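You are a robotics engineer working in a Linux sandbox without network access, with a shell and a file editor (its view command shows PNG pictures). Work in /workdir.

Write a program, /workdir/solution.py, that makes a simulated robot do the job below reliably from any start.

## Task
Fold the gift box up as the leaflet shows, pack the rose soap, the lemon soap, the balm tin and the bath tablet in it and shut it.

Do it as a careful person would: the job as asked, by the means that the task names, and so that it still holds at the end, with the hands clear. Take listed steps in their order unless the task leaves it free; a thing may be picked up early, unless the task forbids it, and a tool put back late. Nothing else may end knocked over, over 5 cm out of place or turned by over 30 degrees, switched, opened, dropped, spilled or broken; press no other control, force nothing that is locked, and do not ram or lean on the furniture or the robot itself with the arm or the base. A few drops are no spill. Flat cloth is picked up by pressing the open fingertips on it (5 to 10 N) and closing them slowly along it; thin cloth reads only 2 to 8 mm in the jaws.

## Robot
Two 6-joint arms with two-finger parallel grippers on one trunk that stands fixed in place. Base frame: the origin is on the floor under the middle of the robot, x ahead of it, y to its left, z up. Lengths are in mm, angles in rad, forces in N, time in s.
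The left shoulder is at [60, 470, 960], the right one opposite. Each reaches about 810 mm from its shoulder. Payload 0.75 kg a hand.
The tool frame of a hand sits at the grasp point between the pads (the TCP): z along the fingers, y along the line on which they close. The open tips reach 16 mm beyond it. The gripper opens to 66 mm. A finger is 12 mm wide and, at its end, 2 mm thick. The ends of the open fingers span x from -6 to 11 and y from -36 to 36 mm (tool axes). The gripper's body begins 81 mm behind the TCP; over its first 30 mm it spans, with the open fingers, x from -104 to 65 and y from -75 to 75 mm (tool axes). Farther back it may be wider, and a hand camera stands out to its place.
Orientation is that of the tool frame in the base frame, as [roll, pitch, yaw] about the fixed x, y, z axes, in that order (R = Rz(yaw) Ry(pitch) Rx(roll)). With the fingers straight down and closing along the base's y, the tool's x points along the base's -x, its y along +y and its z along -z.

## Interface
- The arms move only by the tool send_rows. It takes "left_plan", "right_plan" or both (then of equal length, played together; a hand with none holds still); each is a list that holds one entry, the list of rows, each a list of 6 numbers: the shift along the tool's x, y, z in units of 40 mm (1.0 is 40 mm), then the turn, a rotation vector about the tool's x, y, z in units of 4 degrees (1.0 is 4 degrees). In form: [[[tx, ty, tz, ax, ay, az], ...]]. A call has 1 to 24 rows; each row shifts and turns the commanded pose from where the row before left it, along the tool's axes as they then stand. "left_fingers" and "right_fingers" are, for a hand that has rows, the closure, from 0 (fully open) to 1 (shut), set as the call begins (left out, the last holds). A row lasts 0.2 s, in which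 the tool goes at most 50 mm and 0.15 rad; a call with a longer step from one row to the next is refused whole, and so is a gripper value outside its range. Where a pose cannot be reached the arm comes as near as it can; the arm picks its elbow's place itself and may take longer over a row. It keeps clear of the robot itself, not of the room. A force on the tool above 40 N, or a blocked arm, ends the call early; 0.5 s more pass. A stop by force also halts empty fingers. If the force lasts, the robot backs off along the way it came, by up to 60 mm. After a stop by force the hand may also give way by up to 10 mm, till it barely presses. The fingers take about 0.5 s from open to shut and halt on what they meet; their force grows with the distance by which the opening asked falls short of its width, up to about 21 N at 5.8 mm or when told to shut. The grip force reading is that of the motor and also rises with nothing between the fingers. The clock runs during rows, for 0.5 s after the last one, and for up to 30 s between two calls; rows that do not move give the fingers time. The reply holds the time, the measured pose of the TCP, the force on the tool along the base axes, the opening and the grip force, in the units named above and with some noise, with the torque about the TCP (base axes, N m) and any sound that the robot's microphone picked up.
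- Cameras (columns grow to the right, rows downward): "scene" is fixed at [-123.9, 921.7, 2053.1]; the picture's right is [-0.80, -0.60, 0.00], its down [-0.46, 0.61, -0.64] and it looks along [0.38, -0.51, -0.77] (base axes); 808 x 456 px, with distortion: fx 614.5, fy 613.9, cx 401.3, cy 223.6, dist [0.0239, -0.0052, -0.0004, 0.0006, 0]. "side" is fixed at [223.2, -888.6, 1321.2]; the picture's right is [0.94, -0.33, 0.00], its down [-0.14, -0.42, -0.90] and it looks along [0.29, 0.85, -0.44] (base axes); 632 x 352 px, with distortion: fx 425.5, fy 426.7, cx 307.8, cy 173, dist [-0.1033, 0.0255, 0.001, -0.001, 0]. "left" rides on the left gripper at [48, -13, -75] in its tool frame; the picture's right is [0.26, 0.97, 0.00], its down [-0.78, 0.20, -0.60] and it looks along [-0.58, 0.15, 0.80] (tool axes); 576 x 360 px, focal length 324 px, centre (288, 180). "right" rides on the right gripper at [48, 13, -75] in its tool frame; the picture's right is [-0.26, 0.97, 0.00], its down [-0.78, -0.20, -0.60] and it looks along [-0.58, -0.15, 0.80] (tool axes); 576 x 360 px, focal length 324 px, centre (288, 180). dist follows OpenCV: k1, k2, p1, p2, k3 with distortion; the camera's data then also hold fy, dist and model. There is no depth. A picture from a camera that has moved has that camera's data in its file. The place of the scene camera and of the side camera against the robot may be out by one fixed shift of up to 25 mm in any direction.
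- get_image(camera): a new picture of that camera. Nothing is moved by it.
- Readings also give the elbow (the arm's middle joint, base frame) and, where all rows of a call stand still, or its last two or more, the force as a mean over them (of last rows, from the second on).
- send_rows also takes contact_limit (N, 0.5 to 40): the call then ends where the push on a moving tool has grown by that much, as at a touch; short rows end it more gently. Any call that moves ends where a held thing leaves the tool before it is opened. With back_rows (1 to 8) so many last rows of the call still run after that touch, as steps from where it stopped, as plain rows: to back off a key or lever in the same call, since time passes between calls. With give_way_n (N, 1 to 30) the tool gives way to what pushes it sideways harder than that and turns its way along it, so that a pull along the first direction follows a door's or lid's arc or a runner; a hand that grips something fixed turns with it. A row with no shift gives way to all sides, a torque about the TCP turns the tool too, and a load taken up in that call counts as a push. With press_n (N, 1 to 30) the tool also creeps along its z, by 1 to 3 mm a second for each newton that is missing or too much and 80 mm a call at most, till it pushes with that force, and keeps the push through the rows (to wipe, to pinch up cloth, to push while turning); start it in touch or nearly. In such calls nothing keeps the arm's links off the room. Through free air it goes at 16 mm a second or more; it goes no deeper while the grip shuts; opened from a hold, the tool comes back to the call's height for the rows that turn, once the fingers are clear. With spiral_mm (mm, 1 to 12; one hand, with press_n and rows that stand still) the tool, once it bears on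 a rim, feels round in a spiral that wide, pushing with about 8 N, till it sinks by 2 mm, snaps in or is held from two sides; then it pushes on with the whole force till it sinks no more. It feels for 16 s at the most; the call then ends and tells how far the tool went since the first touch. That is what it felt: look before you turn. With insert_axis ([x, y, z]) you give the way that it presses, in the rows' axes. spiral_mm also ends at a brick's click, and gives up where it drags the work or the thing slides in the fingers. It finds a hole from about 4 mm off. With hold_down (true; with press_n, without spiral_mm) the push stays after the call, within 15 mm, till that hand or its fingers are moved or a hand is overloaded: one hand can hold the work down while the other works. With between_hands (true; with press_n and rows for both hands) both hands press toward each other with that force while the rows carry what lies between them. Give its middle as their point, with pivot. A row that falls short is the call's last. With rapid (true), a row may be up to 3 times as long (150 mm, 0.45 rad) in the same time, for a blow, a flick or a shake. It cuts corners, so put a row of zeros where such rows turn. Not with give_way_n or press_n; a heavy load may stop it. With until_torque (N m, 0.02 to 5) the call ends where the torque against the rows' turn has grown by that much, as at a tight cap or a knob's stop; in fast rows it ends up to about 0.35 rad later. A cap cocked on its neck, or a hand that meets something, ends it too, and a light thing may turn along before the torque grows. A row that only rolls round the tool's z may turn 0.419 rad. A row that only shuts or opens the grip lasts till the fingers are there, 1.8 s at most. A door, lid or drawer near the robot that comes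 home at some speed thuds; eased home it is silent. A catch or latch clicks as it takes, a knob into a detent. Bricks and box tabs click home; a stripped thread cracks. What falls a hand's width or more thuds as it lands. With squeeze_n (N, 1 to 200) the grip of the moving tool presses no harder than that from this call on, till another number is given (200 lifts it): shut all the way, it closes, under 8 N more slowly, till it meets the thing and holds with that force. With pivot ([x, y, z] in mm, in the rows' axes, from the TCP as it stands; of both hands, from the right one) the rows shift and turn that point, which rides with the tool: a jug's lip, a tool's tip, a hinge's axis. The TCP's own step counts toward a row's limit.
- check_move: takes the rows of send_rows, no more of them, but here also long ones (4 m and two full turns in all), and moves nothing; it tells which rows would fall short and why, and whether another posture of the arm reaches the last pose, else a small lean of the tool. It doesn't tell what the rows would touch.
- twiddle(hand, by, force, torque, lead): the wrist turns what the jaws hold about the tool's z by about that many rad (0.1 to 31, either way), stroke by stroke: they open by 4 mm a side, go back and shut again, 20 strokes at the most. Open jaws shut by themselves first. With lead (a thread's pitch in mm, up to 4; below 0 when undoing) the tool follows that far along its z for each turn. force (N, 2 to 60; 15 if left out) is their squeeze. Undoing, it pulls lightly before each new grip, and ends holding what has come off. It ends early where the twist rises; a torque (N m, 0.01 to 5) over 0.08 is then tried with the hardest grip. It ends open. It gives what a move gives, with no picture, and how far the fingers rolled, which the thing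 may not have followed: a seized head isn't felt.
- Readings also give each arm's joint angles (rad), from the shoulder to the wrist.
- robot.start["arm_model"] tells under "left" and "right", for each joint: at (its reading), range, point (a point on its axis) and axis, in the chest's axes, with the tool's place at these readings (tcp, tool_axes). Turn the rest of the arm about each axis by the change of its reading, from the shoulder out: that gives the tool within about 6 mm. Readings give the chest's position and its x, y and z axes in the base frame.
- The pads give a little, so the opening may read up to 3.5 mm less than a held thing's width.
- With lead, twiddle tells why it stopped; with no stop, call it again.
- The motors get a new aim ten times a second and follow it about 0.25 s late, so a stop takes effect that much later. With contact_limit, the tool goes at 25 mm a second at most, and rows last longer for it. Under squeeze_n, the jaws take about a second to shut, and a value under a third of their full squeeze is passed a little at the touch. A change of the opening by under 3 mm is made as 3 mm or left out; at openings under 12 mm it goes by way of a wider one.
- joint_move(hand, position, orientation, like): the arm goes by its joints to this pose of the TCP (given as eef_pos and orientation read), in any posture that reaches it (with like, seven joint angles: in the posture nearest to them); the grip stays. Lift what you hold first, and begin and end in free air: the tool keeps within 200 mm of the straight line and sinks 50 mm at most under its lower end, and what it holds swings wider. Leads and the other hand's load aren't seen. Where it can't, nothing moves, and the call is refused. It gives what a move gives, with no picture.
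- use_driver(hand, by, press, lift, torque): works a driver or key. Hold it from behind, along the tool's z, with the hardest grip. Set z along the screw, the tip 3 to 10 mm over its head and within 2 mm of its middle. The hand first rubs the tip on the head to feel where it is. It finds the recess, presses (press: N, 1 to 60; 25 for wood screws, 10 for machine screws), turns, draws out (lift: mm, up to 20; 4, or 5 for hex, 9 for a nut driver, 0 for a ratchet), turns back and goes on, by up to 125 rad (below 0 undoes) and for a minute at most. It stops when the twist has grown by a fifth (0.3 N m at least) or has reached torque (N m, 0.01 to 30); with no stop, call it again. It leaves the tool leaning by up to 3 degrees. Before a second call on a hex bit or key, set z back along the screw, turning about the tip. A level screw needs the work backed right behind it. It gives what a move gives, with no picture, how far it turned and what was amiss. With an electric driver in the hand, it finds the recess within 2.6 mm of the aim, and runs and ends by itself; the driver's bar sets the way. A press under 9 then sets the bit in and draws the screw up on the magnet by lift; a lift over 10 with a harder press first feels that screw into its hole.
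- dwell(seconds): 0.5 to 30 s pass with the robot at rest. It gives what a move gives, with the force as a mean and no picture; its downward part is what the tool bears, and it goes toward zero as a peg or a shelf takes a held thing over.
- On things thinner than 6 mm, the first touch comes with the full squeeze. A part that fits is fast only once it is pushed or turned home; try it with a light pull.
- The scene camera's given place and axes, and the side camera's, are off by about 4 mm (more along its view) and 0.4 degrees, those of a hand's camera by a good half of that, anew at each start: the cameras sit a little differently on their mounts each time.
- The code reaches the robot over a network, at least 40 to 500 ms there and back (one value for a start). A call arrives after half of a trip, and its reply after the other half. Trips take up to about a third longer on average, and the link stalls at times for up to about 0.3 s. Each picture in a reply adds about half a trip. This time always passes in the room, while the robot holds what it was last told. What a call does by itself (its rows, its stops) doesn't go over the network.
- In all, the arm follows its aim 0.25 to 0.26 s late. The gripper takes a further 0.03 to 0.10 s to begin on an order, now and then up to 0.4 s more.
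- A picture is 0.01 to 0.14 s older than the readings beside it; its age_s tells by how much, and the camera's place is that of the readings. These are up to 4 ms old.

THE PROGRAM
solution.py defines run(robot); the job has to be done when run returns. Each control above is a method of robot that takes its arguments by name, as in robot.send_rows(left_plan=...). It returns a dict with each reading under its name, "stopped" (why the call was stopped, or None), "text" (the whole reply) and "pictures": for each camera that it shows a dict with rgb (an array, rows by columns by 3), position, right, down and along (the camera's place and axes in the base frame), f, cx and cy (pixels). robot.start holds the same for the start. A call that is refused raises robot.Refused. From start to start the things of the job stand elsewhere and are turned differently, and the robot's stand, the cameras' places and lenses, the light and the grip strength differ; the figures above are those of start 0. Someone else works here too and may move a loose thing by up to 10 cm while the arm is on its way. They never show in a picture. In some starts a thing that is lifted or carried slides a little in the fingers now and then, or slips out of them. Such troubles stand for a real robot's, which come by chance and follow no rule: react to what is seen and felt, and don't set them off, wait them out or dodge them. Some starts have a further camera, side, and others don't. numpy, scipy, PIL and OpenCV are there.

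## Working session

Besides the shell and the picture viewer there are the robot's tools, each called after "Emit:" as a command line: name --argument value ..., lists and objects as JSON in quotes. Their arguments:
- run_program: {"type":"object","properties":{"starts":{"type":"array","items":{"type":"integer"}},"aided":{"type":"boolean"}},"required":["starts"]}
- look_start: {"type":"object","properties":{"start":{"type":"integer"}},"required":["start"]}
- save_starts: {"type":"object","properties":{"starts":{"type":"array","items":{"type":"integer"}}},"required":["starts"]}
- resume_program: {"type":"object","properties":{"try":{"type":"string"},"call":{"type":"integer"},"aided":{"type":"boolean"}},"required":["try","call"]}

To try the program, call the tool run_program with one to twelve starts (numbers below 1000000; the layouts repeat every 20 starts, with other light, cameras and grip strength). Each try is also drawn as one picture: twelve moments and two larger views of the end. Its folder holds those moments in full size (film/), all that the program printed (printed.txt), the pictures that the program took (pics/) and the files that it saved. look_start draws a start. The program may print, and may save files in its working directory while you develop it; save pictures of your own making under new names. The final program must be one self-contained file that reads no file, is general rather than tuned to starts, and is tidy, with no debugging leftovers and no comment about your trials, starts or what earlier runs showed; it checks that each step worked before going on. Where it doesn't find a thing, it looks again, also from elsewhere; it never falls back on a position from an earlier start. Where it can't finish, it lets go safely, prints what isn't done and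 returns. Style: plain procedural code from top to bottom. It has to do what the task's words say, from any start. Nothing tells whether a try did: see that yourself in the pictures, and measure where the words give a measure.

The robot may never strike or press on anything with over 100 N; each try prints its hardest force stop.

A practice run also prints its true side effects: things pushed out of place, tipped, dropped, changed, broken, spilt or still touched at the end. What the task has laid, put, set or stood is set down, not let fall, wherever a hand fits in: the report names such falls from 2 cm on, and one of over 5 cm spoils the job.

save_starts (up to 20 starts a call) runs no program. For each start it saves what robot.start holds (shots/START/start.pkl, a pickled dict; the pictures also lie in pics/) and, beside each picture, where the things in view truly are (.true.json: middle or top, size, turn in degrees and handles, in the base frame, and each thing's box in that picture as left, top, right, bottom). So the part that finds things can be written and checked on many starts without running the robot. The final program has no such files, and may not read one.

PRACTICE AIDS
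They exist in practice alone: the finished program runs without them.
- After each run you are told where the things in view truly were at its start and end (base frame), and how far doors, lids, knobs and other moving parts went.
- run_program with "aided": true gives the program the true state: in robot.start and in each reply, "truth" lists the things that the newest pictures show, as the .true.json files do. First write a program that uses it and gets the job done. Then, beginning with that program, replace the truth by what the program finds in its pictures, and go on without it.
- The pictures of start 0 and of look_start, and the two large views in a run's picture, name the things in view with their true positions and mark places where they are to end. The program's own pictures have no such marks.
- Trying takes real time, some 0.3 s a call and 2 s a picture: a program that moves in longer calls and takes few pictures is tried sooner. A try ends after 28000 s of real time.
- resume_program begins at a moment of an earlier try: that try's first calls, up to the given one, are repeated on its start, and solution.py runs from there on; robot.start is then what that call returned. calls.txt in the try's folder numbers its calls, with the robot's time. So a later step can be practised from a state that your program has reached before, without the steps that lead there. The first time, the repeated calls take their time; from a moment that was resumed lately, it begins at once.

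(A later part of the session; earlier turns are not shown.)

Emit:
run_program --starts '[5]' --aided true

```text
start 5: the program ran to its end; ended at 31 s after 26 calls; force stops 0; side effects: none; picture: runs/003_start5/film.png
truly, at the start (base frame, mm): gift box middle [410.0, -100.0, 839.0], turned 180.0 degrees; rose soap middle [441.0, 216.0, 847.0], turned -105.0 degrees; gift box inside top [410.0, -102.0, 841.0], turned 180.0 degrees; lemon soap middle [341.0, 139.0, 847.0], turned -80.0 degrees; balm tin middle [426.0, 142.0, 847.0], turned -7.0 degrees; bath tablet middle [355.0, 224.0, 847.0], turned -4.0 degrees; gift box right front ear middle [312.0, 5.0, 839.0], turned to -0.0 degrees (shut 90.0, open 0.0); gift box right side middle [312.0, -100.0, 839.0], turned to 0.0 degrees (shut 90.0, open 0.0); gift box front wall middle [410.0, 3.0, 839.0], turned to -0.0 degrees (shut 90.0, open 0.0); gift box wall top middle [410.0, 28.0, 839.0], turned to 0.0 degrees (shut 90.0, open 0.0); gift box inner wall middle [410.0, 52.0, 839.0], turned to 0.0 degrees (shut 90.0, open 0.0); gift box right back ear middle [312.0, -203.0, 839.0], turned to 0.0 degrees (shut 90.0, open 0.0); UV steriliser start button middle [543.0, 300.0, 868.0], slid to -0.0 (shut 0.0, open 2.0); gift box back wall middle [410.0, -204.0, 839.0], turned to -0.0 degrees (shut 90.0, open 0.0); gift box left front ear middle [508.0, 5.0, 839.0], turned to -0.0 degrees (shut 90.0, open 0.0); gift box left side middle [508.0, -100.0, 839.0], turned to 0.0 degrees (shut 90.0, open 0.0)
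truly, at the end (base frame, mm): gift box middle [410.0, -100.0, 839.0], turned 180.0 degrees; rose soap middle [441.0, 216.0, 847.0], turned -105.0 degrees; gift box inside top [410.0, -102.0, 841.0], turned 180.0 degrees; lemon soap middle [341.0, 139.0, 847.0], turned -80.0 degrees; balm tin middle [426.0, 142.0, 847.0], turned -7.0 degrees; bath tablet middle [355.0, 224.0, 847.0], turned -4.0 degrees; gift box lid middle [410.0, -302.0, 839.0], turned to 0.0 degrees (shut 90.0, open 0.0); gift box lid flap middle [410.0, -395.0, 839.0], turned to 0.0 degrees (shut 90.0, open 0.0); gift box left lid wing middle [498.0, -304.0, 839.0], turned to 0.0 degrees (shut 90.0, open 0.0); wax pot's bail middle [575.0, -430.0, 899.0], turned to -0.0 degrees (shut 0.0, open 180.0); gift box right lid wing middle [322.0, -304.0, 839.0], turned to 0.0 degrees (shut 90.0, open 0.0); gift box back wall middle [410.0, -204.0, 839.0], turned to -0.0 degrees (shut 90.0, open 0.0); gift box left back ear middle [508.0, -203.0, 839.0], turned to 0.0 degrees (shut 90.0, open 0.0); wax pot middle [610.0, -430.0, 871.0], turned -90.0 degrees; spectacles middle [630.0, -300.0, 848.0], turned -90.0 degrees; gift box right back ear middle [312.0, -203.0, 839.0], turned to 0.0 degrees (shut 90.0, open 0.0)
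truly, parts that move: gift box right front ear turns from 90 (shut) to 0 (open) degrees: -0 at the start, -0 to -0 on the way, -0 at the end; gift box right side turns from 90 (shut) to 0 (open) degrees: 0 at the start, 0 to 0 on the way, 0 at the end; gift box front wall turns from 90 (shut) to 0 (open) degrees: -0 at the start, -0 to -0 on the way, -0 at the end; gift box wall top turns from 90 (shut) to 0 (open) degrees: 0 at the start, 0 to 0 on the way, 0 at the end; gift box inner wall turns from 90 (shut) to 0 (open) degrees: 0 at the start, 0 to 0 on the way, 0 at the end; gift box right back ear turns from 90 (shut) to 0 (open) degrees: 0 at the start, 0 to 0 on the way, 0 at the end; UV steriliser start button slides from 0 (shut) to 2 (open) mm: -0 at the start, -0 to -0 on the way, -0 at the end; gift box back wall turns from 90 (shut) to 0 (open) degrees: -0 at the start, -0 to -0 on the way, -0 at the end
_top_z': [838.0, 856.0]}, {'name': 'gift box inside', 'top': [410.0, -102.0, 841.0], 'size': [126.0, 126.0], 'yaw': 180.0}, {'name': 'lemon soap', 'centre': [341.0, 139.0, 847.0], 'size': [52.0, 36.0, 18.0], 'yaw': -80.0, 'tilt': 0, 'foot_top_z': [838.0, 856.0]}, {'name': 'balm tin', 'centre': [426.0, 142.0, 847.0], 'size': [41.0, 41.0, 18.0], 'yaw': -7.0, 'tilt': 0, 'foot_top_z': [838.0, 856.0]}, {'name': 'bath tablet', 'centre': [355.0, 224.0, 847.0], 'size': [42.0, 42.0, 18.0], 'yaw': -4.0, 'tilt': 0, 'foot_top_z': [838.0, 856.0]}, {'name': 'gift box lid', 'centre': [410.0, -302.0, 839.0], 'moves': 'turns', 'axis': [-1.0, 0.0, 0.0], 'pivot': [410.0, -225.0, 839.0], 'now': 0.0, 'shut_open': [90.0, 0.0]}, {'name': 'gift box lid flap', 'centre': [410.0, -395.0, 839.0], 'handles': [[410.0, -405.0, 839.0]], 'moves': 'turns', 'axis': [-1.0, 0.0, 0.0], 'pivot':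 [410.0, -378.0, 839.0], 'now': 0.0, 'shut_open': [90.0, 0.0]}, {'name': 'gift box left lid wing', 'centre': [498.0, -304.0, 839.0], 'handles': [[509.0, -314.0, 839.0]], 'moves': 'turns', 'axis': [0.0, -1.0, 0.0], 'pivot': [482.0, -302.0, 839.0], 'now': 0.0, 'shut_open': [90.0, 0.0]}, {'name': "wax pot's bail", 'centre': [575.0, -430.0, 899.0], 'handles': [[554.0, -430.0, 899.0]], 'moves': 'turns', 'axis': [0.0, 1.0, 0.0], 'pivot': [610.0, -430.0, 899.0], 'now': -0.0, 'shut_open': [0.0, 180.0]}, {'name': 'gift box right lid wing', 'centre': [322.0, -304.0, 839.0], 'handles': [[311.0, -314.0, 839.0]], 'moves': 'turns', 'axis': [0.0, 1.0, 0.0], 'pivot': [338.0, -302.0, 839.0], 'now': 0.0, 'shut_open': [90.0, 0.0]}, {'name': 'gift box back wall', 'centre': [410.0, -204.0, 839.0], 'moves': 'turns', 'axis': [-1.0, 0.0, 0.0], 'pivot': [410.0, -182.0, 839.0], 'now': -0.0, 'shut_open': [90.0, 0.0]}, {'name': 'gift box left back ear', 'centre': [508.0, -203.0, 839.0], 'handles': [[499.0, -221.0, 839.0]], 'moves': 'turns', 'axis': [-1.0, 0.0, 0.0], 'pivot': [509.0, -179.0, 839.0], 'now': 0.0, 'shut_open': [90.0, 0.0]}, {'name': 'wax pot', 'centre': [610.0, -430.0, 871.0], 'size': [108.0, 96.0, 66.0], 'yaw': -90.0, 'tilt': 0, 'foot_top_z': [838.0, 904.0]}, {'name': 'spectacles', 'centre': [630.0, -300.0, 848.0], 'size': [139.0, 54.0, 23.0], 'yaw': -90.0, 'tilt': 0, 'foot_top_z': [837.0, 860.0]}, {'name': 'gift box right back ear', 'centre': [312.0, -203.0, 839.0], 'handles': [[316.0, -221.0, 839.0]], 'moves': 'turns', 'axis': [-1.0, 0.0, 0.0], 'pivot': [311.0, -179.0, 839.0], 'now': 0.0, 'shut_open': [90.0, 0.0]}]
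```

```bash
cd /workdir; cut -c1-250 runs/003_start5/printed.txt; cat > dev/mont.py <<'E'
import cv2,numpy as np,sys,glob,os
# mont.py run_dir out cols scale files...
d=sys.argv[1];cols=int(sys.argv[2]);sc=float(sys.argv[3]);pat=sys.argv[4:]
fs=[]
for p in pat: fs+=sorted(glob.glob(f'{d}/pics/{p}.png'))
ims=[]
for f in fs:
    im=cv2.imread(f)
    if 'left' in os.path.basename(f) or 'right' in os.path.basename(f): im=cv2.rotate(im,cv2.ROTATE_180)
    im=cv2.resize(im,(int(576*sc),int(576*sc*im.shape[0]/im.shape[1])),interpolation=cv2.INTER_CUBIC if sc>1 else cv2.INTER_AREA)
    o=np.zeros((int(360*sc),int(576*sc),3),np.uint8);o[:im.shape[0]]=im[:o.shape[0]]
    cv2.putText(o,os.path.basename(f)[:-4],(4,16),0,0.55,(0,255,255),2);ims.append(o)
while len(ims)%cols: ims.append(np.zeros_like(ims[0]))
cv2.imwrite('/workdir/v/a.png',np.vstack([np.hstack(ims[i:i+cols]) for i in range(0,len(ims),cols)]))
print(len(fs))
E
ls runs/003_start5/pics/*.png; python3 dev/mont.py runs/003_start5 3 1 '00[1-9]_*' '0[1-9]?_*'
```

```text
cmd [ 300. -400. 1100.] err [ 2.1  0.9 -1.7] [ 0.95  0.4  -0.09] [1.6, 1.2, 1.7] None 3.6 [0.271, -0.344, 0.0, 1.796, 0.019, 1.693, 0.274]
cmd [ 470.   20. 1060.] err [-4.1  9.3 -2.4] [0.18 1.52 0.36] [-2.9, 3.3, -1.8] None 6.3 [0.958, 0.859, 0.0, 0.291, -0.407, 1.684, 0.853]
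cmd [490.  20. 970.] err [ -8.9   5.9 -10.1] [ 0.8   1.92 -0.46] [4.2, -3.9, 0.5] None 8.3 [0.937, 0.775, 0.0, 0.784, -0.41, 1.307, 0.979]
cmd [ 490.  -30. 1020.] err [ -6.7  36.3 -28.6] [0.43 1.3  0.45] [-0.8, 3.1, 0.5] None 9.7 [0.958, 0.995, 0.0, 0.26, -0.41, 1.59, 0.894]
time_s: 9.7
left_eef_pos: [483.3, 6.3, 991.4]
left_orientation: [3.133, 0.501, -3.138]
left_wrist_force: [-0.8, 3.1, 0.5]
left_torque: [-0.06, -0.03, 0.01]
left_opening: 66.0
left_gripper_force: 0.1
left_joint angles: [0.958, 0.995, 0.0, 0.26, -0.41, 1.59, 0.894]
left_elbow: [222.9, 237.8, 1073.1]
left hand out of reach, approached as far as the arm can: row 2 (row 2: the arm is stretched; short by 14.0 mm and 0.0 rad)
right_eef_pos: [301.5, -399.5, 1098.0]
right_orientation: [3.125, -0.009, 3.14]
right_wrist_force: [1.7, 1.9, 0.2]
right_torque: [-0.01, -0.03, -0.02]
right_opening: 66.0
right_gripper_force: 0.0
right_joint angles: [0.271, -0.346, 0.0, 1.798, 0.019, 1.693, 0.274]
right_elbow: [16.0, -482.0, 1262.0]
left joints allow a turn about the tool's z of: [3.84, -2.094]
chest position: [0.1, -0.2, 959.8]
chest axes: [[1.0, 0.0, 0.0], [0.0, 1.0, 0.0], [0.0, 0.0, 1.0]]
cmd [ 400.    0. 1020.] err [ 80.5   6.  -29.9] [  0.54 -47.9   -0.15] [-0.9, 1.2, 0.3] None 10.7 [0.958, 0.997, 0.0, 0.258, -0.398, 1.599, 0.887]
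time_s: 10.7
left_eef_pos: [480.5, 6.0, 990.1]
left_orientation: [3.131, 0.487, 3.138]
left_wrist_force: [-0.9, 1.2, 0.3]
left_torque: [-0.03, -0.04, 0.05]
left_opening: 66.0
left_gripper_force: 0.0
left_joint angles: [0.958, 0.997, 0.0, 0.258, -0.398, 1.599, 0.887]
left_elbow: [222.9, 237.1, 1073.0]
left hand out of reach, approached as far as the arm can: row 1 (row 1: the arm is stretched; short by 9.0 mm and 0.087 rad)
right_eef_pos: [301.5, -399.6, 1098.0]
right_orientation: [3.125, -0.009, 3.14]
right_wrist_force: [3.0, 2.5, 1.5]
right_torque: [-0.02, -0.02, -0.05]
right_opening: 66.0
right_gripper_force: 0.0
right_joint angles: [0.271, -0.346, 0.0, 1.798, 0.019, 1.693, 0.274]
right_elbow: [16.0, -482.0, 1262.0]
left joints allow a turn about the tool's z of: [3.84, -2.094]
chest position: [0.1, -0.2, 959.8]
chest axes: [[1.0, 0.0, 0.0], [0.0, 1.0, 0.0], [0.0, 0.0, 1.0]]
cmd [400. -20. 920.] err [78.  26.2 70.2] [  0.56 -47.22  -0.1 ] [-2.9, 2.6, -0.4] None 11.8 [0.958, 1.002, 0.0, 0.243, -0.387, 1.614, 0.885]
time_s: 11.8
left_eef_pos: [478.0, 6.2, 990.2]
left_orientation: [3.131, 0.475, 3.139]
left_wrist_force: [-2.9, 2.6, -0.4]
left_torque: [0.01, -0.03, -0.01]
left_opening: 66.0
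left_gripper_force: 0.0
left_joint angles: [0.958, 1.002, 0.0, 0.243, -0.387, 1.614, 0.885]
left_elbow: [223.8, 237.0, 1072.0]
left hand out of reach, approached as far as the arm can: row 1 (row 1: the arm is stretched; short by 13.0 mm and 0.105 rad)
right_eef_pos: [301.4, -399.6, 1098.0]
right_orientation: [3.125, -0.009, 3.14]
right_wrist_force: [1.3, 2.3, 0.9]
right_torque: [-0.01, -0.01, -0.05]
right_opening: 66.0
right_gripper_force: 0.1
right_joint angles: [0.269, -0.346, 0.0, 1.799, 0.019, 1.693, 0.274]
right_elbow: [16.0, -482.0, 1262.0]
left joints allow a turn about the tool's z of: [3.84, -2.094]
chest position: [0.1, -0.2, 959.8]
chest axes: [[1.0, 0.0, 0.0], [0.0, 1.0, 0.0], [0.0, 0.0, 1.0]]
cmd [340. -10. 900.] err [106.5  12.9  70.1] [  0.13 -37.02  -0.59] [-1.2, 3.2, -0.2] None 13.3 [0.958, 1.004, 0.0, 0.262, -0.244, 1.702, 0.895]
time_s: 13.3
left_eef_pos: [446.5, 2.9, 970.1]
left_orientation: [3.136, 0.297, 3.131]
left_wrist_force: [-1.2, 3.2, -0.2]
left_torque: [-0.01, -0.02, -0.04]
left_opening: 66.0
left_gripper_force: 0.0
left_joint angles: [0.958, 1.004, 0.0, 0.262, -0.244, 1.702, 0.895]
left_elbow: [223.9, 237.1, 1070.9]
left hand out of reach, approached as far as the arm can: row 2 (row 2: the arm is stretched; short by 11.0 mm and 0.052 rad)
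right_eef_pos: [301.3, -399.7, 1097.9]
right_orientation: [3.125, -0.009, 3.138]
right_wrist_force: [1.3, -0.2, -0.3]
right_torque: [-0.01, -0.02, -0.01]
right_opening: 66.0
right_gripper_force: 0.1
right_joint angles: [0.269, -0.346, 0.0, 1.799, 0.019, 1.693, 0.274]
right_elbow: [16.0, -482.0, 1262.0]
left joints allow a turn about the tool's z of: [3.84, -2.094]
chest position: [0.1, -0.2, 959.8]
chest axes: [[1.0, 0.0, 0.0], [0.0, 1.0, 0.0], [0.0, 0.0, 1.0]]
cmd [330. -10. 870.] err [ 2.   1.7 -9.8] [0.72 0.17 0.32] [2.2, -5.5, -0.8] None 15.8 [1.054, 0.817, 0.0, 0.962, -0.003, 1.375, 1.059]
cmd [ 300.  300. 1100.] err [-0.8  0.  -5.1] [-0.21  0.51  0.38] [0.6, -0.8, -1.7] None 19.6 [0.611, -0.209, 0.0, 1.684, 0.009, 1.672, 0.62]
cmd [ 380. -300. 1020.] err [-0.9 -2.5  0.1] [ 0.76  0.44 -0.27] [-3.7, -1.1, -1.5] None 21.8 [0.387, 0.276, 0.0, 1.403, 0.183, 1.869, 0.405]
cmd [ 380. -350.  920.] err [0.4 4.8 1.5] [ 1.02 -0.13  0.02] [0.5, 0.7, 1.1] None 23.9 [0.293, 0.314, 0.0, 1.684, 0.136, 1.559, 0.258]
cmd [ 330. -200.  920.] err [-1.  -1.1  1.3] [0.44 0.27 0.11] [-2.4, -3.1, 0.0] None 26.3 [0.646, 0.38, 0.0, 1.581, 0.265, 1.538, 0.586]
cmd [ 450. -200.  920.] err [-1.7  2.3  0.6] [ 0.45  0.5  -0.24] [-5.8, -2.5, -0.6] None 28.4 [0.518, 0.752, 0.0, 0.944, 0.23, 1.829, 0.536]
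cmd [ 450. -350.  920.] err [-0.4  2.9 -7.8] [ 0.65  1.3  -0.16] [3.7, 1.9, -0.7] None 30.6 [0.248, 0.552, 0.0, 1.333, 0.12, 1.7, 0.236]
[{'name': 'gift box', 'centre': [410.0, -100.0, 839.0], 'size': [153.0, 163.0, 3.0], 'yaw': 180.0, 'tilt': 0, 'foot_top_z': [838.0, 841.0]}, {'name': 'rose soap', 'centre': [441.0, 216.0, 847.0], 'size': [52.0, 36.0, 18.0], 'yaw': -105.0, 'tilt': 0, 
runs/003_start5/pics/000_left.png
runs/003_start5/pics/000_right.png
runs/003_start5/pics/000_scene.png
runs/003_start5/pics/000_side.png
runs/003_start5/pics/004_left.png
runs/003_start5/pics/006_left.png
runs/003_start5/pics/008_left.png
runs/003_start5/pics/010_left.png
runs/003_start5/pics/013_left.png
runs/003_start5/pics/015_left.png
runs/003_start5/pics/017_left.png
runs/003_start5/pics/021_right.png
runs/003_start5/pics/023_right.png
runs/003_start5/pics/026_right.png
runs/003_start5/pics/028_right.png
runs/003_start5/pics/030_right.png
12
```

View /workdir/v/a.png

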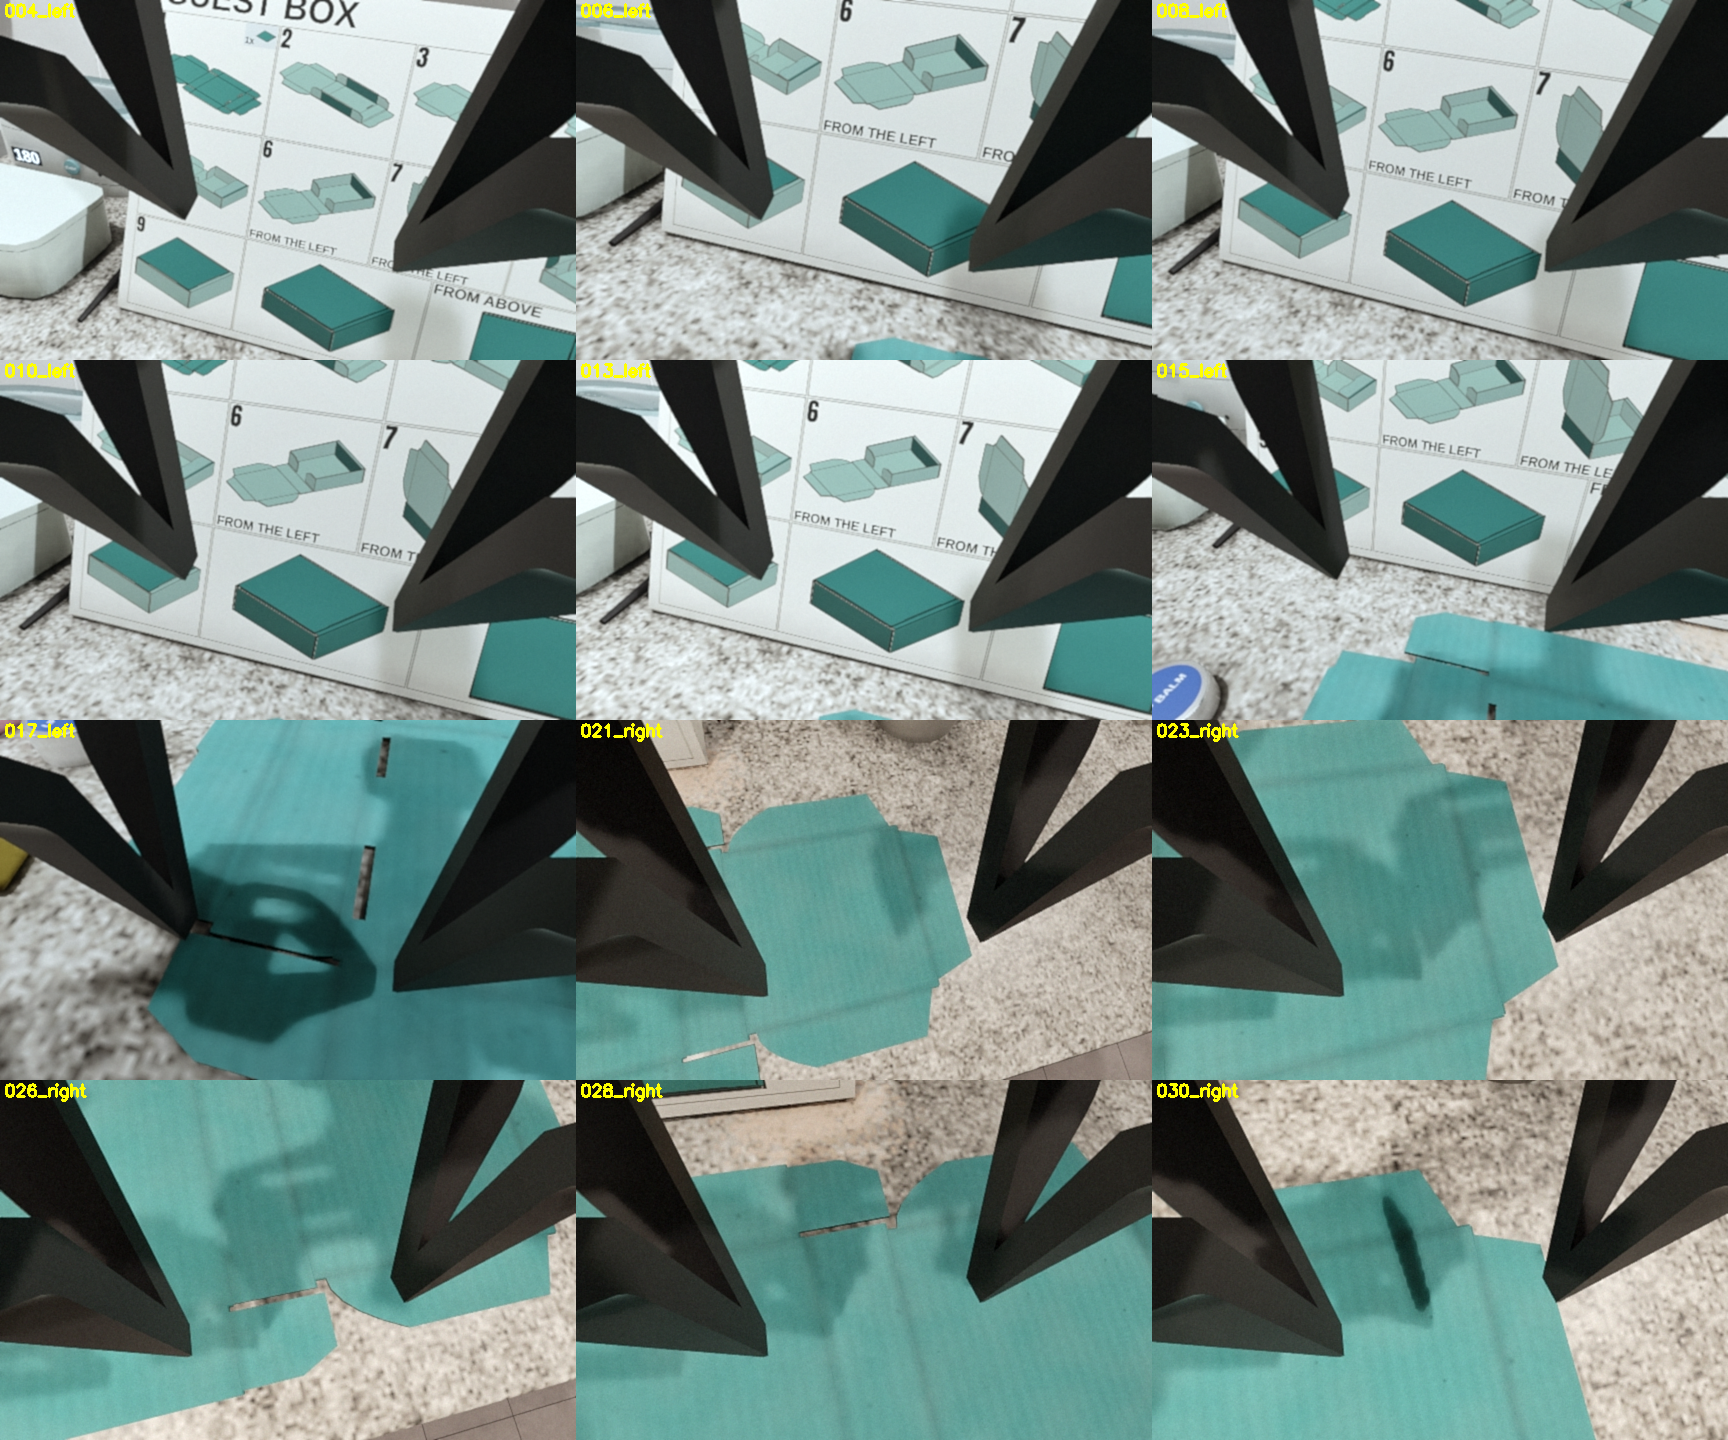

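```bash
cd /workdir; cat > dev/outline.py <<'E'
import cv2,numpy as np,pickle,json,glob
def proj(c,P):
    d=P-c['position'];z=d@c['along'];x=d@c['right']/z;y=d@c['down']/z
    if 'dist' in c:
        k1,k2,p1,p2,k3=c['dist'];r=x*x+y*y;s=1+k1*r+k2*r*r+k3*r**3
        x,y=x*s+2*p1*x*y+p2*(r+2*x*x),y*s+p1*(r+2*y*y)+2*p2*x*y
    return c['f']*x+c['cx']-.5,c.get('fy',c['f'])*y+c['cy']-.5
def truth(s):
    T={}
    for f in glob.glob(f'shots/{s}/pics/*.true.json'):
        for t in json.load(open(f))['things']: T[t['name']]=t
    return T
if __name__=='__main__':
    S=3
    gy,gx=np.meshgrid(np.arange(200*S,-340*S,-1)/S,np.arange(150*S,-150*S,-1)/S)
    ims=[]
    for s in range(20):
        d=pickle.load(open(f'shots/{s}/start.pkl','rb'));T=truth(s)
        b=T['gift box'];a=np.radians(b['yaw']-180)
        P=np.stack([b['centre'][0]+np.cos(a)*gx-np.sin(a)*gy,b['centre'][1]+np.sin(a)*gx+np.cos(a)*gy,gx*0+840],-1)
        c=d['pictures']['scene'];u,v=proj(c,P)
        ims.append(cv2.remap(c['rgb'],u.astype('f4'),v.astype('f4'),cv2.INTER_CUBIC))
    def teal(im):
        f=im.astype('f4')+5;return np.clip(((f[...,1]+f[...,2])/2-f[...,0])/((f[...,1]+f[...,2])/2)/0.4,0,1)
    good=[1,2,3,4,5,6,7,9,11,12,18]
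    ref=teal(ims[3]);acc=[]
    for s in good:
        W=np.eye(3,dtype='f4')[:2]
        _,W=cv2.findTransformECC(cv2.GaussianBlur(ref,(0,0),8),cv2.GaussianBlur(teal(ims[s]),(0,0),8),W,cv2.MOTION_AFFINE)
        print(s,W.round(3).tolist());acc.append(W)
    Wm=np.vstack([np.mean(acc,0),[0,0,1]]);Wi=np.linalg.inv(Wm)
    out=[cv2.warpAffine(ims[s],(np.vstack([W,[0,0,1]])@Wi)[:2],ims[s].shape[1::-1],flags=cv2.WARP_INVERSE_MAP|cv2.INTER_LINEAR) for s,W in zip(good,acc)]
    m=np.mean(out,0).astype('u1')[...,::-1].copy()
    cv2.imwrite('v/blank.png',m)
    for y in range(-340,201,20):
        cv2.line(m,((200-y)*S,0),((200-y)*S,900),(0,0,0),1);cv2.putText(m,str(y),((200-y)*S+2,12),0,0.4,(0,0,255))
    for x in range(-140,141,20):
        cv2.line(m,(0,(150-x)*S),(1620,(150-x)*S),(0,0,0),1);cv2.putText(m,str(x),(2,(150-x)*S-2),0,0.4,(0,0,255))
    cv2.imwrite('v/a.png',m)
E
python3 dev/outline.py
```

```text
1 [[0.9950000047683716, -0.014999999664723873, 6.045000076293945], [-0.003000000026077032, 0.9980000257492065, -32.94499969482422]]
2 [[1.0140000581741333, -0.009999999776482582, 57.242000579833984], [0.007000000216066837, 1.0080000162124634, -98.0770034790039]]
3 [[1.0, 0.0, 0.0], [0.0, 1.0, 0.0]]
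4 [[0.9919999837875366, -0.01899999938905239, 38.78499984741211], [0.006000000052154064, 0.9950000047683716, -56.59299850463867]]
5 [[1.003999948501587, -0.008999999612569809, 12.399999618530273], [0.0020000000949949026, 0.9950000047683716, -24.118000030517578]]
6 [[0.996999979019165, 0.006000000052154064, 44.07099914550781], [-0.008999999612569809, 0.9900000095367432, 3.615000009536743]]
7 [[0.9990000128746033, 0.007000000216066837, 42.4379997253418], [-0.009999999776482582, 0.9850000143051147, -56.35499954223633]]
9 [[1.003000020980835, -0.0020000000949949026, 8.456999778747559], [0.0020000000949949026, 1.00600004196167, 10.067999839782715]]
11 [[1.003000020980835, 0.004999999888241291, 23.545000076293945], [-0.0020000000949949026, 1.0130000114440918, -90.23699951171875]]
12 [[1.00600004196167, -0.008999999612569809, 5.793000221252441], [0.004999999888241291, 0.9980000257492065, -52.92300033569336]]
18 [[1.0019999742507935, -0.0, 81.27899932861328], [-0.007000000216066837, 1.0019999742507935, -45.492000579833984]]
```

View /workdir/v/a.png

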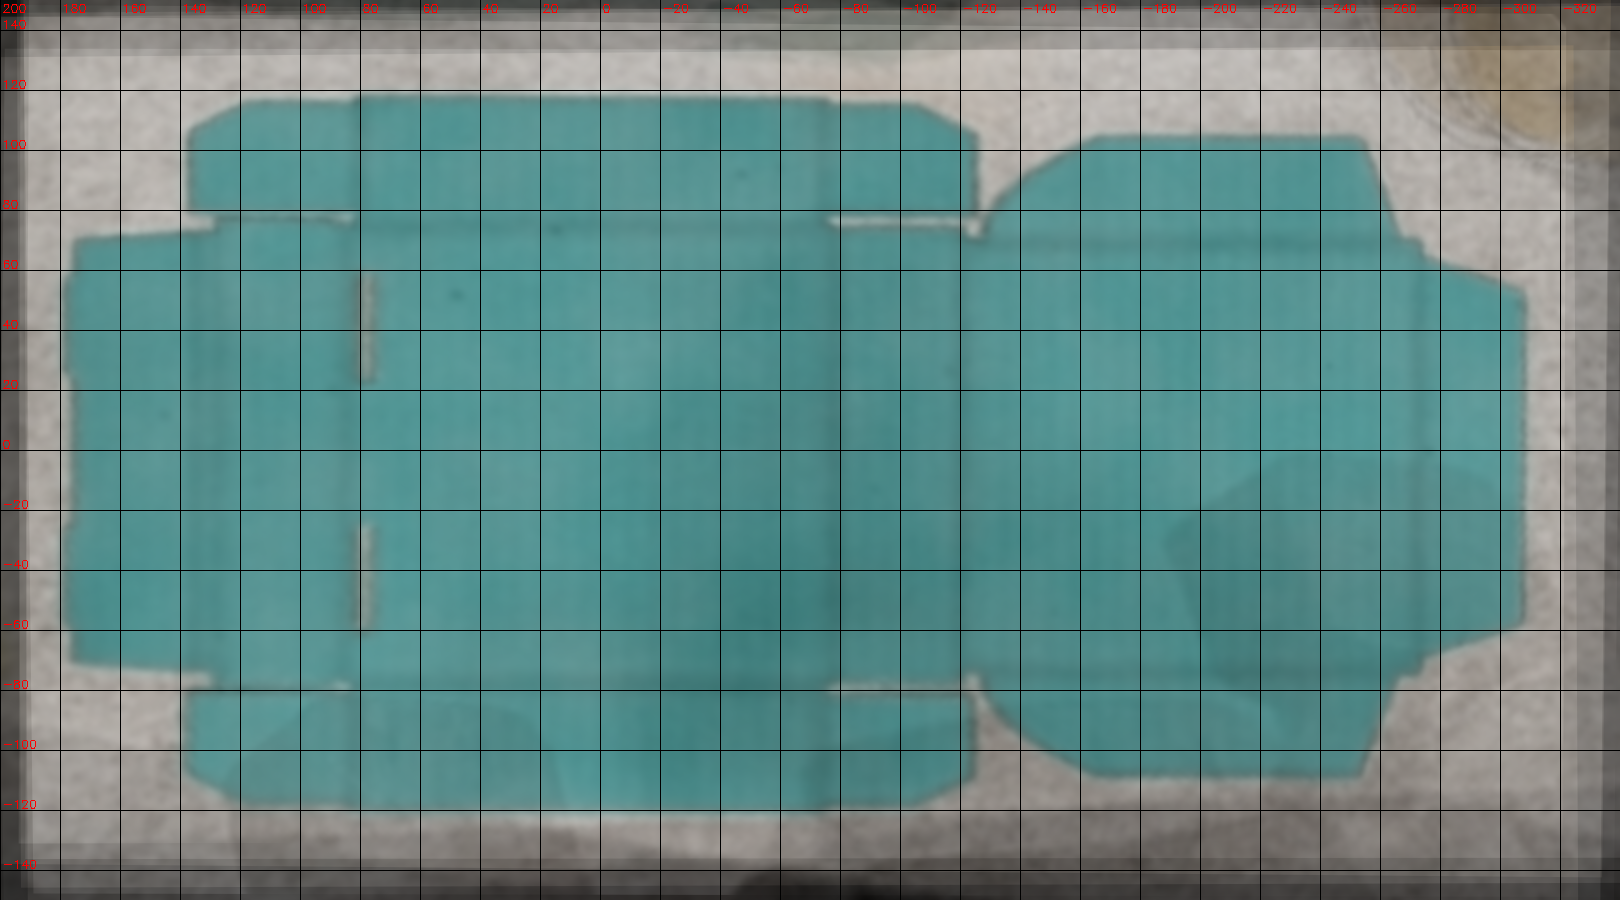

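```bash
cd /workdir; cat > dev/base1.py <<'E'
import numpy as np, cv2, pickle
from scipy.spatial.transform import Rotation as Rot
np.set_printoptions(precision=1,suppress=True,linewidth=200)
def pose(r,h):
    return np.array(r[h+'_eef_pos'],float),Rot.from_euler('xyz',r[h+'_orientation']).as_matrix()
def rows_to(p,R,p2,R2,step=30,ang=0.12,n=None):
    rv=Rot.from_matrix(R.T@R2).as_rotvec()
    n=n or int(max(1,np.ceil(np.linalg.norm(p2-p)/step),np.ceil(np.linalg.norm(rv)/ang)))
    out=[];Rc=R
    for i in range(n):
        out.append([float(v) for v in list(Rc.T@(p2-p)/n/40)+list(rv/n/np.radians(4))])
        Rc=Rc@Rot.from_rotvec(rv/n).as_matrix()
    return out
DOWN=np.diag([-1.,1,-1])
def E(axis,deg): return Rot.from_euler(axis,deg,degrees=True).as_matrix()
G={};LOG=[]
def init(robot):
    G['robot']=robot;G['r']=robot.start
    for h in ('left','right'): G[h]=pose(robot.start,h)
def rep(h,tag=''):
    r=G['r'];pm,Rm=pose(r,h);p2,R2=G[h]
    print(tag,h[0],'cmd',p2,'at',pm,'err',pm-p2,np.degrees(Rot.from_matrix(Rm@R2.T).as_rotvec()),'F',r[h+'_wrist_force'],'op',r[h+'_opening'],r['stopped'] or '',r['time_s'],[l for l in r['text'].split('\n') if ':' not in l or 'reach' in l or 'sound' in l or 'hear' in l] or '')
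def go(h,p2,R2=None,f=None,step=30,ang=0.12,still=1,quiet=False,**k):
    p,R=G[h];p2=np.array(p2,float)
    if R2 is None:R2=R
    rows=rows_to(p,R,p2,R2,step,ang)+[[0]*6]*still
    if f is not None:k[h+'_fingers']=f
    for i in range(0,len(rows),24):
        r=G['r']=G['robot'].send_rows(**{h+'_plan':[rows[i:i+24]]},**k)
        if r['stopped']:break
    G[h]=(p2,R2)
    LOG.append((h,p2,R2,{k:v for k,v in r.items() if k!='pictures'}))
    if not quiet: rep(h)
    if r['stopped'] or 'out of reach' in r['text']: G[h]=pose(r,h)
    return r
def by(h,d,**k): return go(h,G[h][0]+np.array(d,float),**k)
def look(c):
    q=G['robot'].get_image(camera=c)
    LOG.append(('pic',c,q['pictures'][c],q.get('truth'),{k:v for k,v in G['r'].items() if k!='pictures'}))
    G['t']=q.get('truth')
    return q
def state(t=None):
    t=t or G['r'].get('truth') or []
    s=''
    for x in t:
        if x['name']=='gift box': s=f"box {x['centre']} yaw {x['yaw']} tilt {x['tilt']} "+s
        elif x['name'].startswith('gift box') and 'now' in x: s+=f"{''.join(w[0] for w in x['name'][9:].split())}={x['now']:.0f} "
    print('   T',s)
def save(): pickle.dump(LOG,open('log.pkl','wb'))
E
cat dev/base1.py > solution.py; cat >> solution.py <<'E'
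def run(robot):
    init(robot)
    h='right'
    go(h,[400,-150,950],DOWN,f=0);look(h)
    for i in range(2): by(h,[0,0,0],still=5)
    for d in ([0,0,-3],)*4+([0,0,3],)*4+([3,0,0],)*3+([-3,0,0],)*4+([0,3,0],)*3+([0,-3,0],)*4: by(h,d)
    go(h,[400,-120,880],DOWN,f=1);look(h)
    for i in range(9): by(h,[0,0,-5])
    look(h);state(G['t'])
    for i in range(4): by(h,[-10,0,0]);state()
    by(h,[0,0,50]);look(h);state(G['t'])
    save()
E
```

```text
(no output)
```

Emit:
run_program --starts '[5]' --aided true

```text
start 5: the program ran to its end; ended at 46 s after 44 calls; force stops 0; side effects: none; picture: runs/004_start5/film.png
truly, at the start (base frame, mm): gift box middle [410.0, -100.0, 839.0], turned 180.0 degrees; rose soap middle [441.0, 216.0, 847.0], turned -105.0 degrees; gift box inside top [410.0, -102.0, 841.0], turned 180.0 degrees; lemon soap middle [341.0, 139.0, 847.0], turned -80.0 degrees; balm tin middle [426.0, 142.0, 847.0], turned -7.0 degrees; bath tablet middle [355.0, 224.0, 847.0], turned -4.0 degrees; gift box right front ear middle [312.0, 5.0, 839.0], turned to -0.0 degrees (shut 90.0, open 0.0); gift box right side middle [312.0, -100.0, 839.0], turned to 0.0 degrees (shut 90.0, open 0.0); gift box front wall middle [410.0, 3.0, 839.0], turned to -0.0 degrees (shut 90.0, open 0.0); gift box wall top middle [410.0, 28.0, 839.0], turned to 0.0 degrees (shut 90.0, open 0.0); gift box inner wall middle [410.0, 52.0, 839.0], turned to 0.0 degrees (shut 90.0, open 0.0); gift box right back ear middle [312.0, -203.0, 839.0], turned to 0.0 degrees (shut 90.0, open 0.0); UV steriliser start button middle [543.0, 300.0, 868.0], slid to -0.0 (shut 0.0, open 2.0); gift box back wall middle [410.0, -204.0, 839.0], turned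 to -0.0 degrees (shut 90.0, open 0.0); gift box left front ear middle [508.0, 5.0, 839.0], turned to -0.0 degrees (shut 90.0, open 0.0); gift box left side middle [508.0, -100.0, 839.0], turned to 0.0 degrees (shut 90.0, open 0.0)
truly, at the end (base frame, mm): gift box middle [385.0, -103.0, 840.0], turned -179.0 degrees; rose soap middle [441.0, 216.0, 847.0], turned -105.0 degrees; gift box inside top [385.0, -104.0, 841.0], turned -179.0 degrees; lemon soap middle [341.0, 139.0, 847.0], turned -80.0 degrees; balm tin middle [426.0, 142.0, 847.0], turned -7.0 degrees; bath tablet middle [355.0, 224.0, 847.0], turned -4.0 degrees; gift box right side middle [286.0, -105.0, 840.0], turned to 0.0 degrees (shut 90.0, open 0.0); gift box back wall middle [387.0, -206.0, 840.0], turned to -0.0 degrees (shut 90.0, open 0.0); gift box right back ear middle [289.0, -208.0, 840.0], turned to 0.1 degrees (shut 90.0, open 0.0); gift box front wall middle [382.0, 0.0, 840.0], turned to 0.0 degrees (shut 90.0, open 0.0); gift box left side middle [483.0, -100.0, 840.0], turned to 0.1 degrees (shut 90.0, open 0.0); gift box right front ear middle [284.0, 0.0, 840.0], turned to 0.0 degrees (shut 90.0, open 0.0); gift box wall top middle [381.0, 25.0, 840.0], turned to 0.0 degrees (shut 90.0, open 0.0); gift box left back ear middle [485.0, -203.0, 840.0], turned to 0.0 degrees (shut 90.0, open 0.0); gift box inner wall middle [381.0, 50.0, 840.0], turned to 0.0 degrees (shut 90.0, open 0.0); gift box left front ear middle [480.0, 5.0, 840.0], turned to 0.0 degrees (shut 90.0, open 0.0)
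truly, parts that move: gift box right front ear turns from 90 (shut) to 0 (open) degrees: -0 at the start, -0 to -0 on the way, 0 at the end; gift box right side turns from 90 (shut) to 0 (open) degrees: 0 at the start, 0 to 0 on the way, 0 at the end; gift box front wall turns from 90 (shut) to 0 (open) degrees: -0 at the start, -0 to -0 on the way, 0 at the end; gift box wall top turns from 90 (shut) to 0 (open) degrees: 0 at the start, 0 to 0 on the way, 0 at the end; gift box inner wall turns from 90 (shut) to 0 (open) degrees: 0 at the start, 0 to 0 on the way, 0 at the end; gift box right back ear turns from 90 (shut) to 0 (open) degrees: 0 at the start, 0 to 0.1 on the way, 0.1 at the end; UV steriliser start button slides from 0 (shut) to 2 (open) mm: -0 at the start, -0 to -0 on the way, -0 at the end; gift box back wall turns from 90 (shut) to 0 (open) degrees: -0 at the start, -0 to -0 on the way, -0 at the end
 
 r cmd [ 400. -120.  880.] at [ 399.6 -122.8  881.2] err [-0.4 -2.8  1.2] [0.1 0.5 0. ] F [-3.5, -3.4, -0.2] op 0.0  30.6 
 r cmd [ 400. -120.  875.] at [ 401.  -121.   878.1] err [ 1.  -1.   3.1] [ 0.3  0.3 -0. ] F [-1.4, -2.1, 0.3] op 0.0  31.9 
 r cmd [ 400. -120.  870.] at [ 402.4 -119.6  875. ] err [2.4 0.4 5. ] [ 0.6 -0.  -0. ] F [-0.1, -0.7, 0.6] op 0.0  33.0 
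 r cmd [ 400. -120.  865.] at [ 402.9 -119.1  870.6] err [2.9 0.9 5.6] [ 0.6 -0.  -0.1] F [1.8, 0.9, 0.9] op 0.0  34.0 
 r cmd [ 400. -120.  860.] at [ 403.1 -119.   866.1] err [3.1 1.  6.1] [ 0.7 -0.1 -0.1] F [0.6, 0.0, 1.8] op 0.0  35.1 
 r cmd [ 400. -120.  855.] at [ 403.  -118.8  861.3] err [3.  1.2 6.3] [ 0.7 -0.1 -0.1] F [0.1, 0.9, 1.1] op 0.0  36.1 
 r cmd [ 400. -120.  850.] at [ 403.  -118.7  857.4] err [3.  1.3 7.4] [ 0.7 -0.1 -0.1] F [0.8, -0.3, 6.6] op 0.0  37.1 
 r cmd [ 400. -120.  845.] at [ 403.1 -118.6  857.3] err [ 3.1  1.4 12.3] [ 0.7 -0.1 -0.1] F [-1.6, -2.9, 14.5] op 0.0  38.2 
 r cmd [ 400. -120.  840.] at [ 403.2 -118.6  857.3] err [ 3.2  1.4 17.3] [ 0.9 -0.3 -0.1] F [-2.0, -5.0, 17.6] op 0.0  39.2 
 r cmd [ 400. -120.  835.] at [ 403.5 -118.4  857.2] err [ 3.5  1.6 22.2] [ 1.1 -0.5 -0.1] F [-5.8, -8.0, 23.8] op 0.0  40.3 
   T box [410.0, -100.0, 839.0] yaw -180.0 tilt 0 bw=0 rs=0 ls=0 fw=-0 rbe=0 lbe=0 wt=-0 rfe=-0 lfe=-0 iw=-0 
 r cmd [ 390. -120.  835.] at [ 403.1 -118.8  857.4] err [13.1  1.2 22.4] [ 2.  -1.6 -0.5] F [1.4, -1.9, 18.6] op 0.0  41.5 
   T box [410.0, -100.0, 839.0] yaw -180.0 tilt 0 bw=0 rs=0 ls=0 fw=-0 rbe=0 lbe=0 wt=-0 rfe=-0 lfe=-0 iw=-0 
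 r cmd [ 380. -120.  835.] at [ 402.8 -119.5  857.5] err [22.8  0.5 22.5] [ 2.8 -2.7 -1.2] F [8.5, 3.0, 15.6] op 0.0  42.6 
   T box [410.0, -100.0, 839.0] yaw 180.0 tilt 0 bw=0 rs=0 ls=0 fw=-0 rbe=0 lbe=0 wt=-0 rfe=-0 lfe=-0 iw=-0 
 r cmd [ 370. -120.  835.] at [ 395.  -120.9  857.6] err [25.  -0.9 22.6] [ 2.8 -2.8 -1.6] F [9.9, 2.5, 14.6] op 0.0  43.6 
   T box [403.0, -101.0, 839.0] yaw -180.0 tilt 0 bw=0 rs=0 ls=0 fw=0 rbe=0 lbe=0 wt=0 rfe=0 lfe=0 iw=-0 
 r cmd [ 360. -120.  835.] at [ 386.2 -121.7  857.6] err [26.2 -1.7 22.6] [ 2.6 -2.9 -1.8] F [9.1, 1.7, 16.1] op 0.0  44.7 
   T box [395.0, -102.0, 839.0] yaw -179.0 tilt 0 bw=0 rs=0 ls=0 fw=0 rbe=0 lbe=0 wt=0 rfe=0 lfe=0 iw=-0 
 r cmd [ 360. -120.  885.] at [ 358.1 -122.6  875.7] err [-1.9 -2.6 -9.3] [-0.8  1.2  0.1] F [0.4, -0.1, -2.0] op 0.0  45.9 
   T box [385.0, -103.0, 840.0] yaw -179.0 tilt 0 rs=0 bw=-0 rbe=0 fw=0 ls=0 rfe=0 wt=0 lbe=0 iw=0 lfe=0
```

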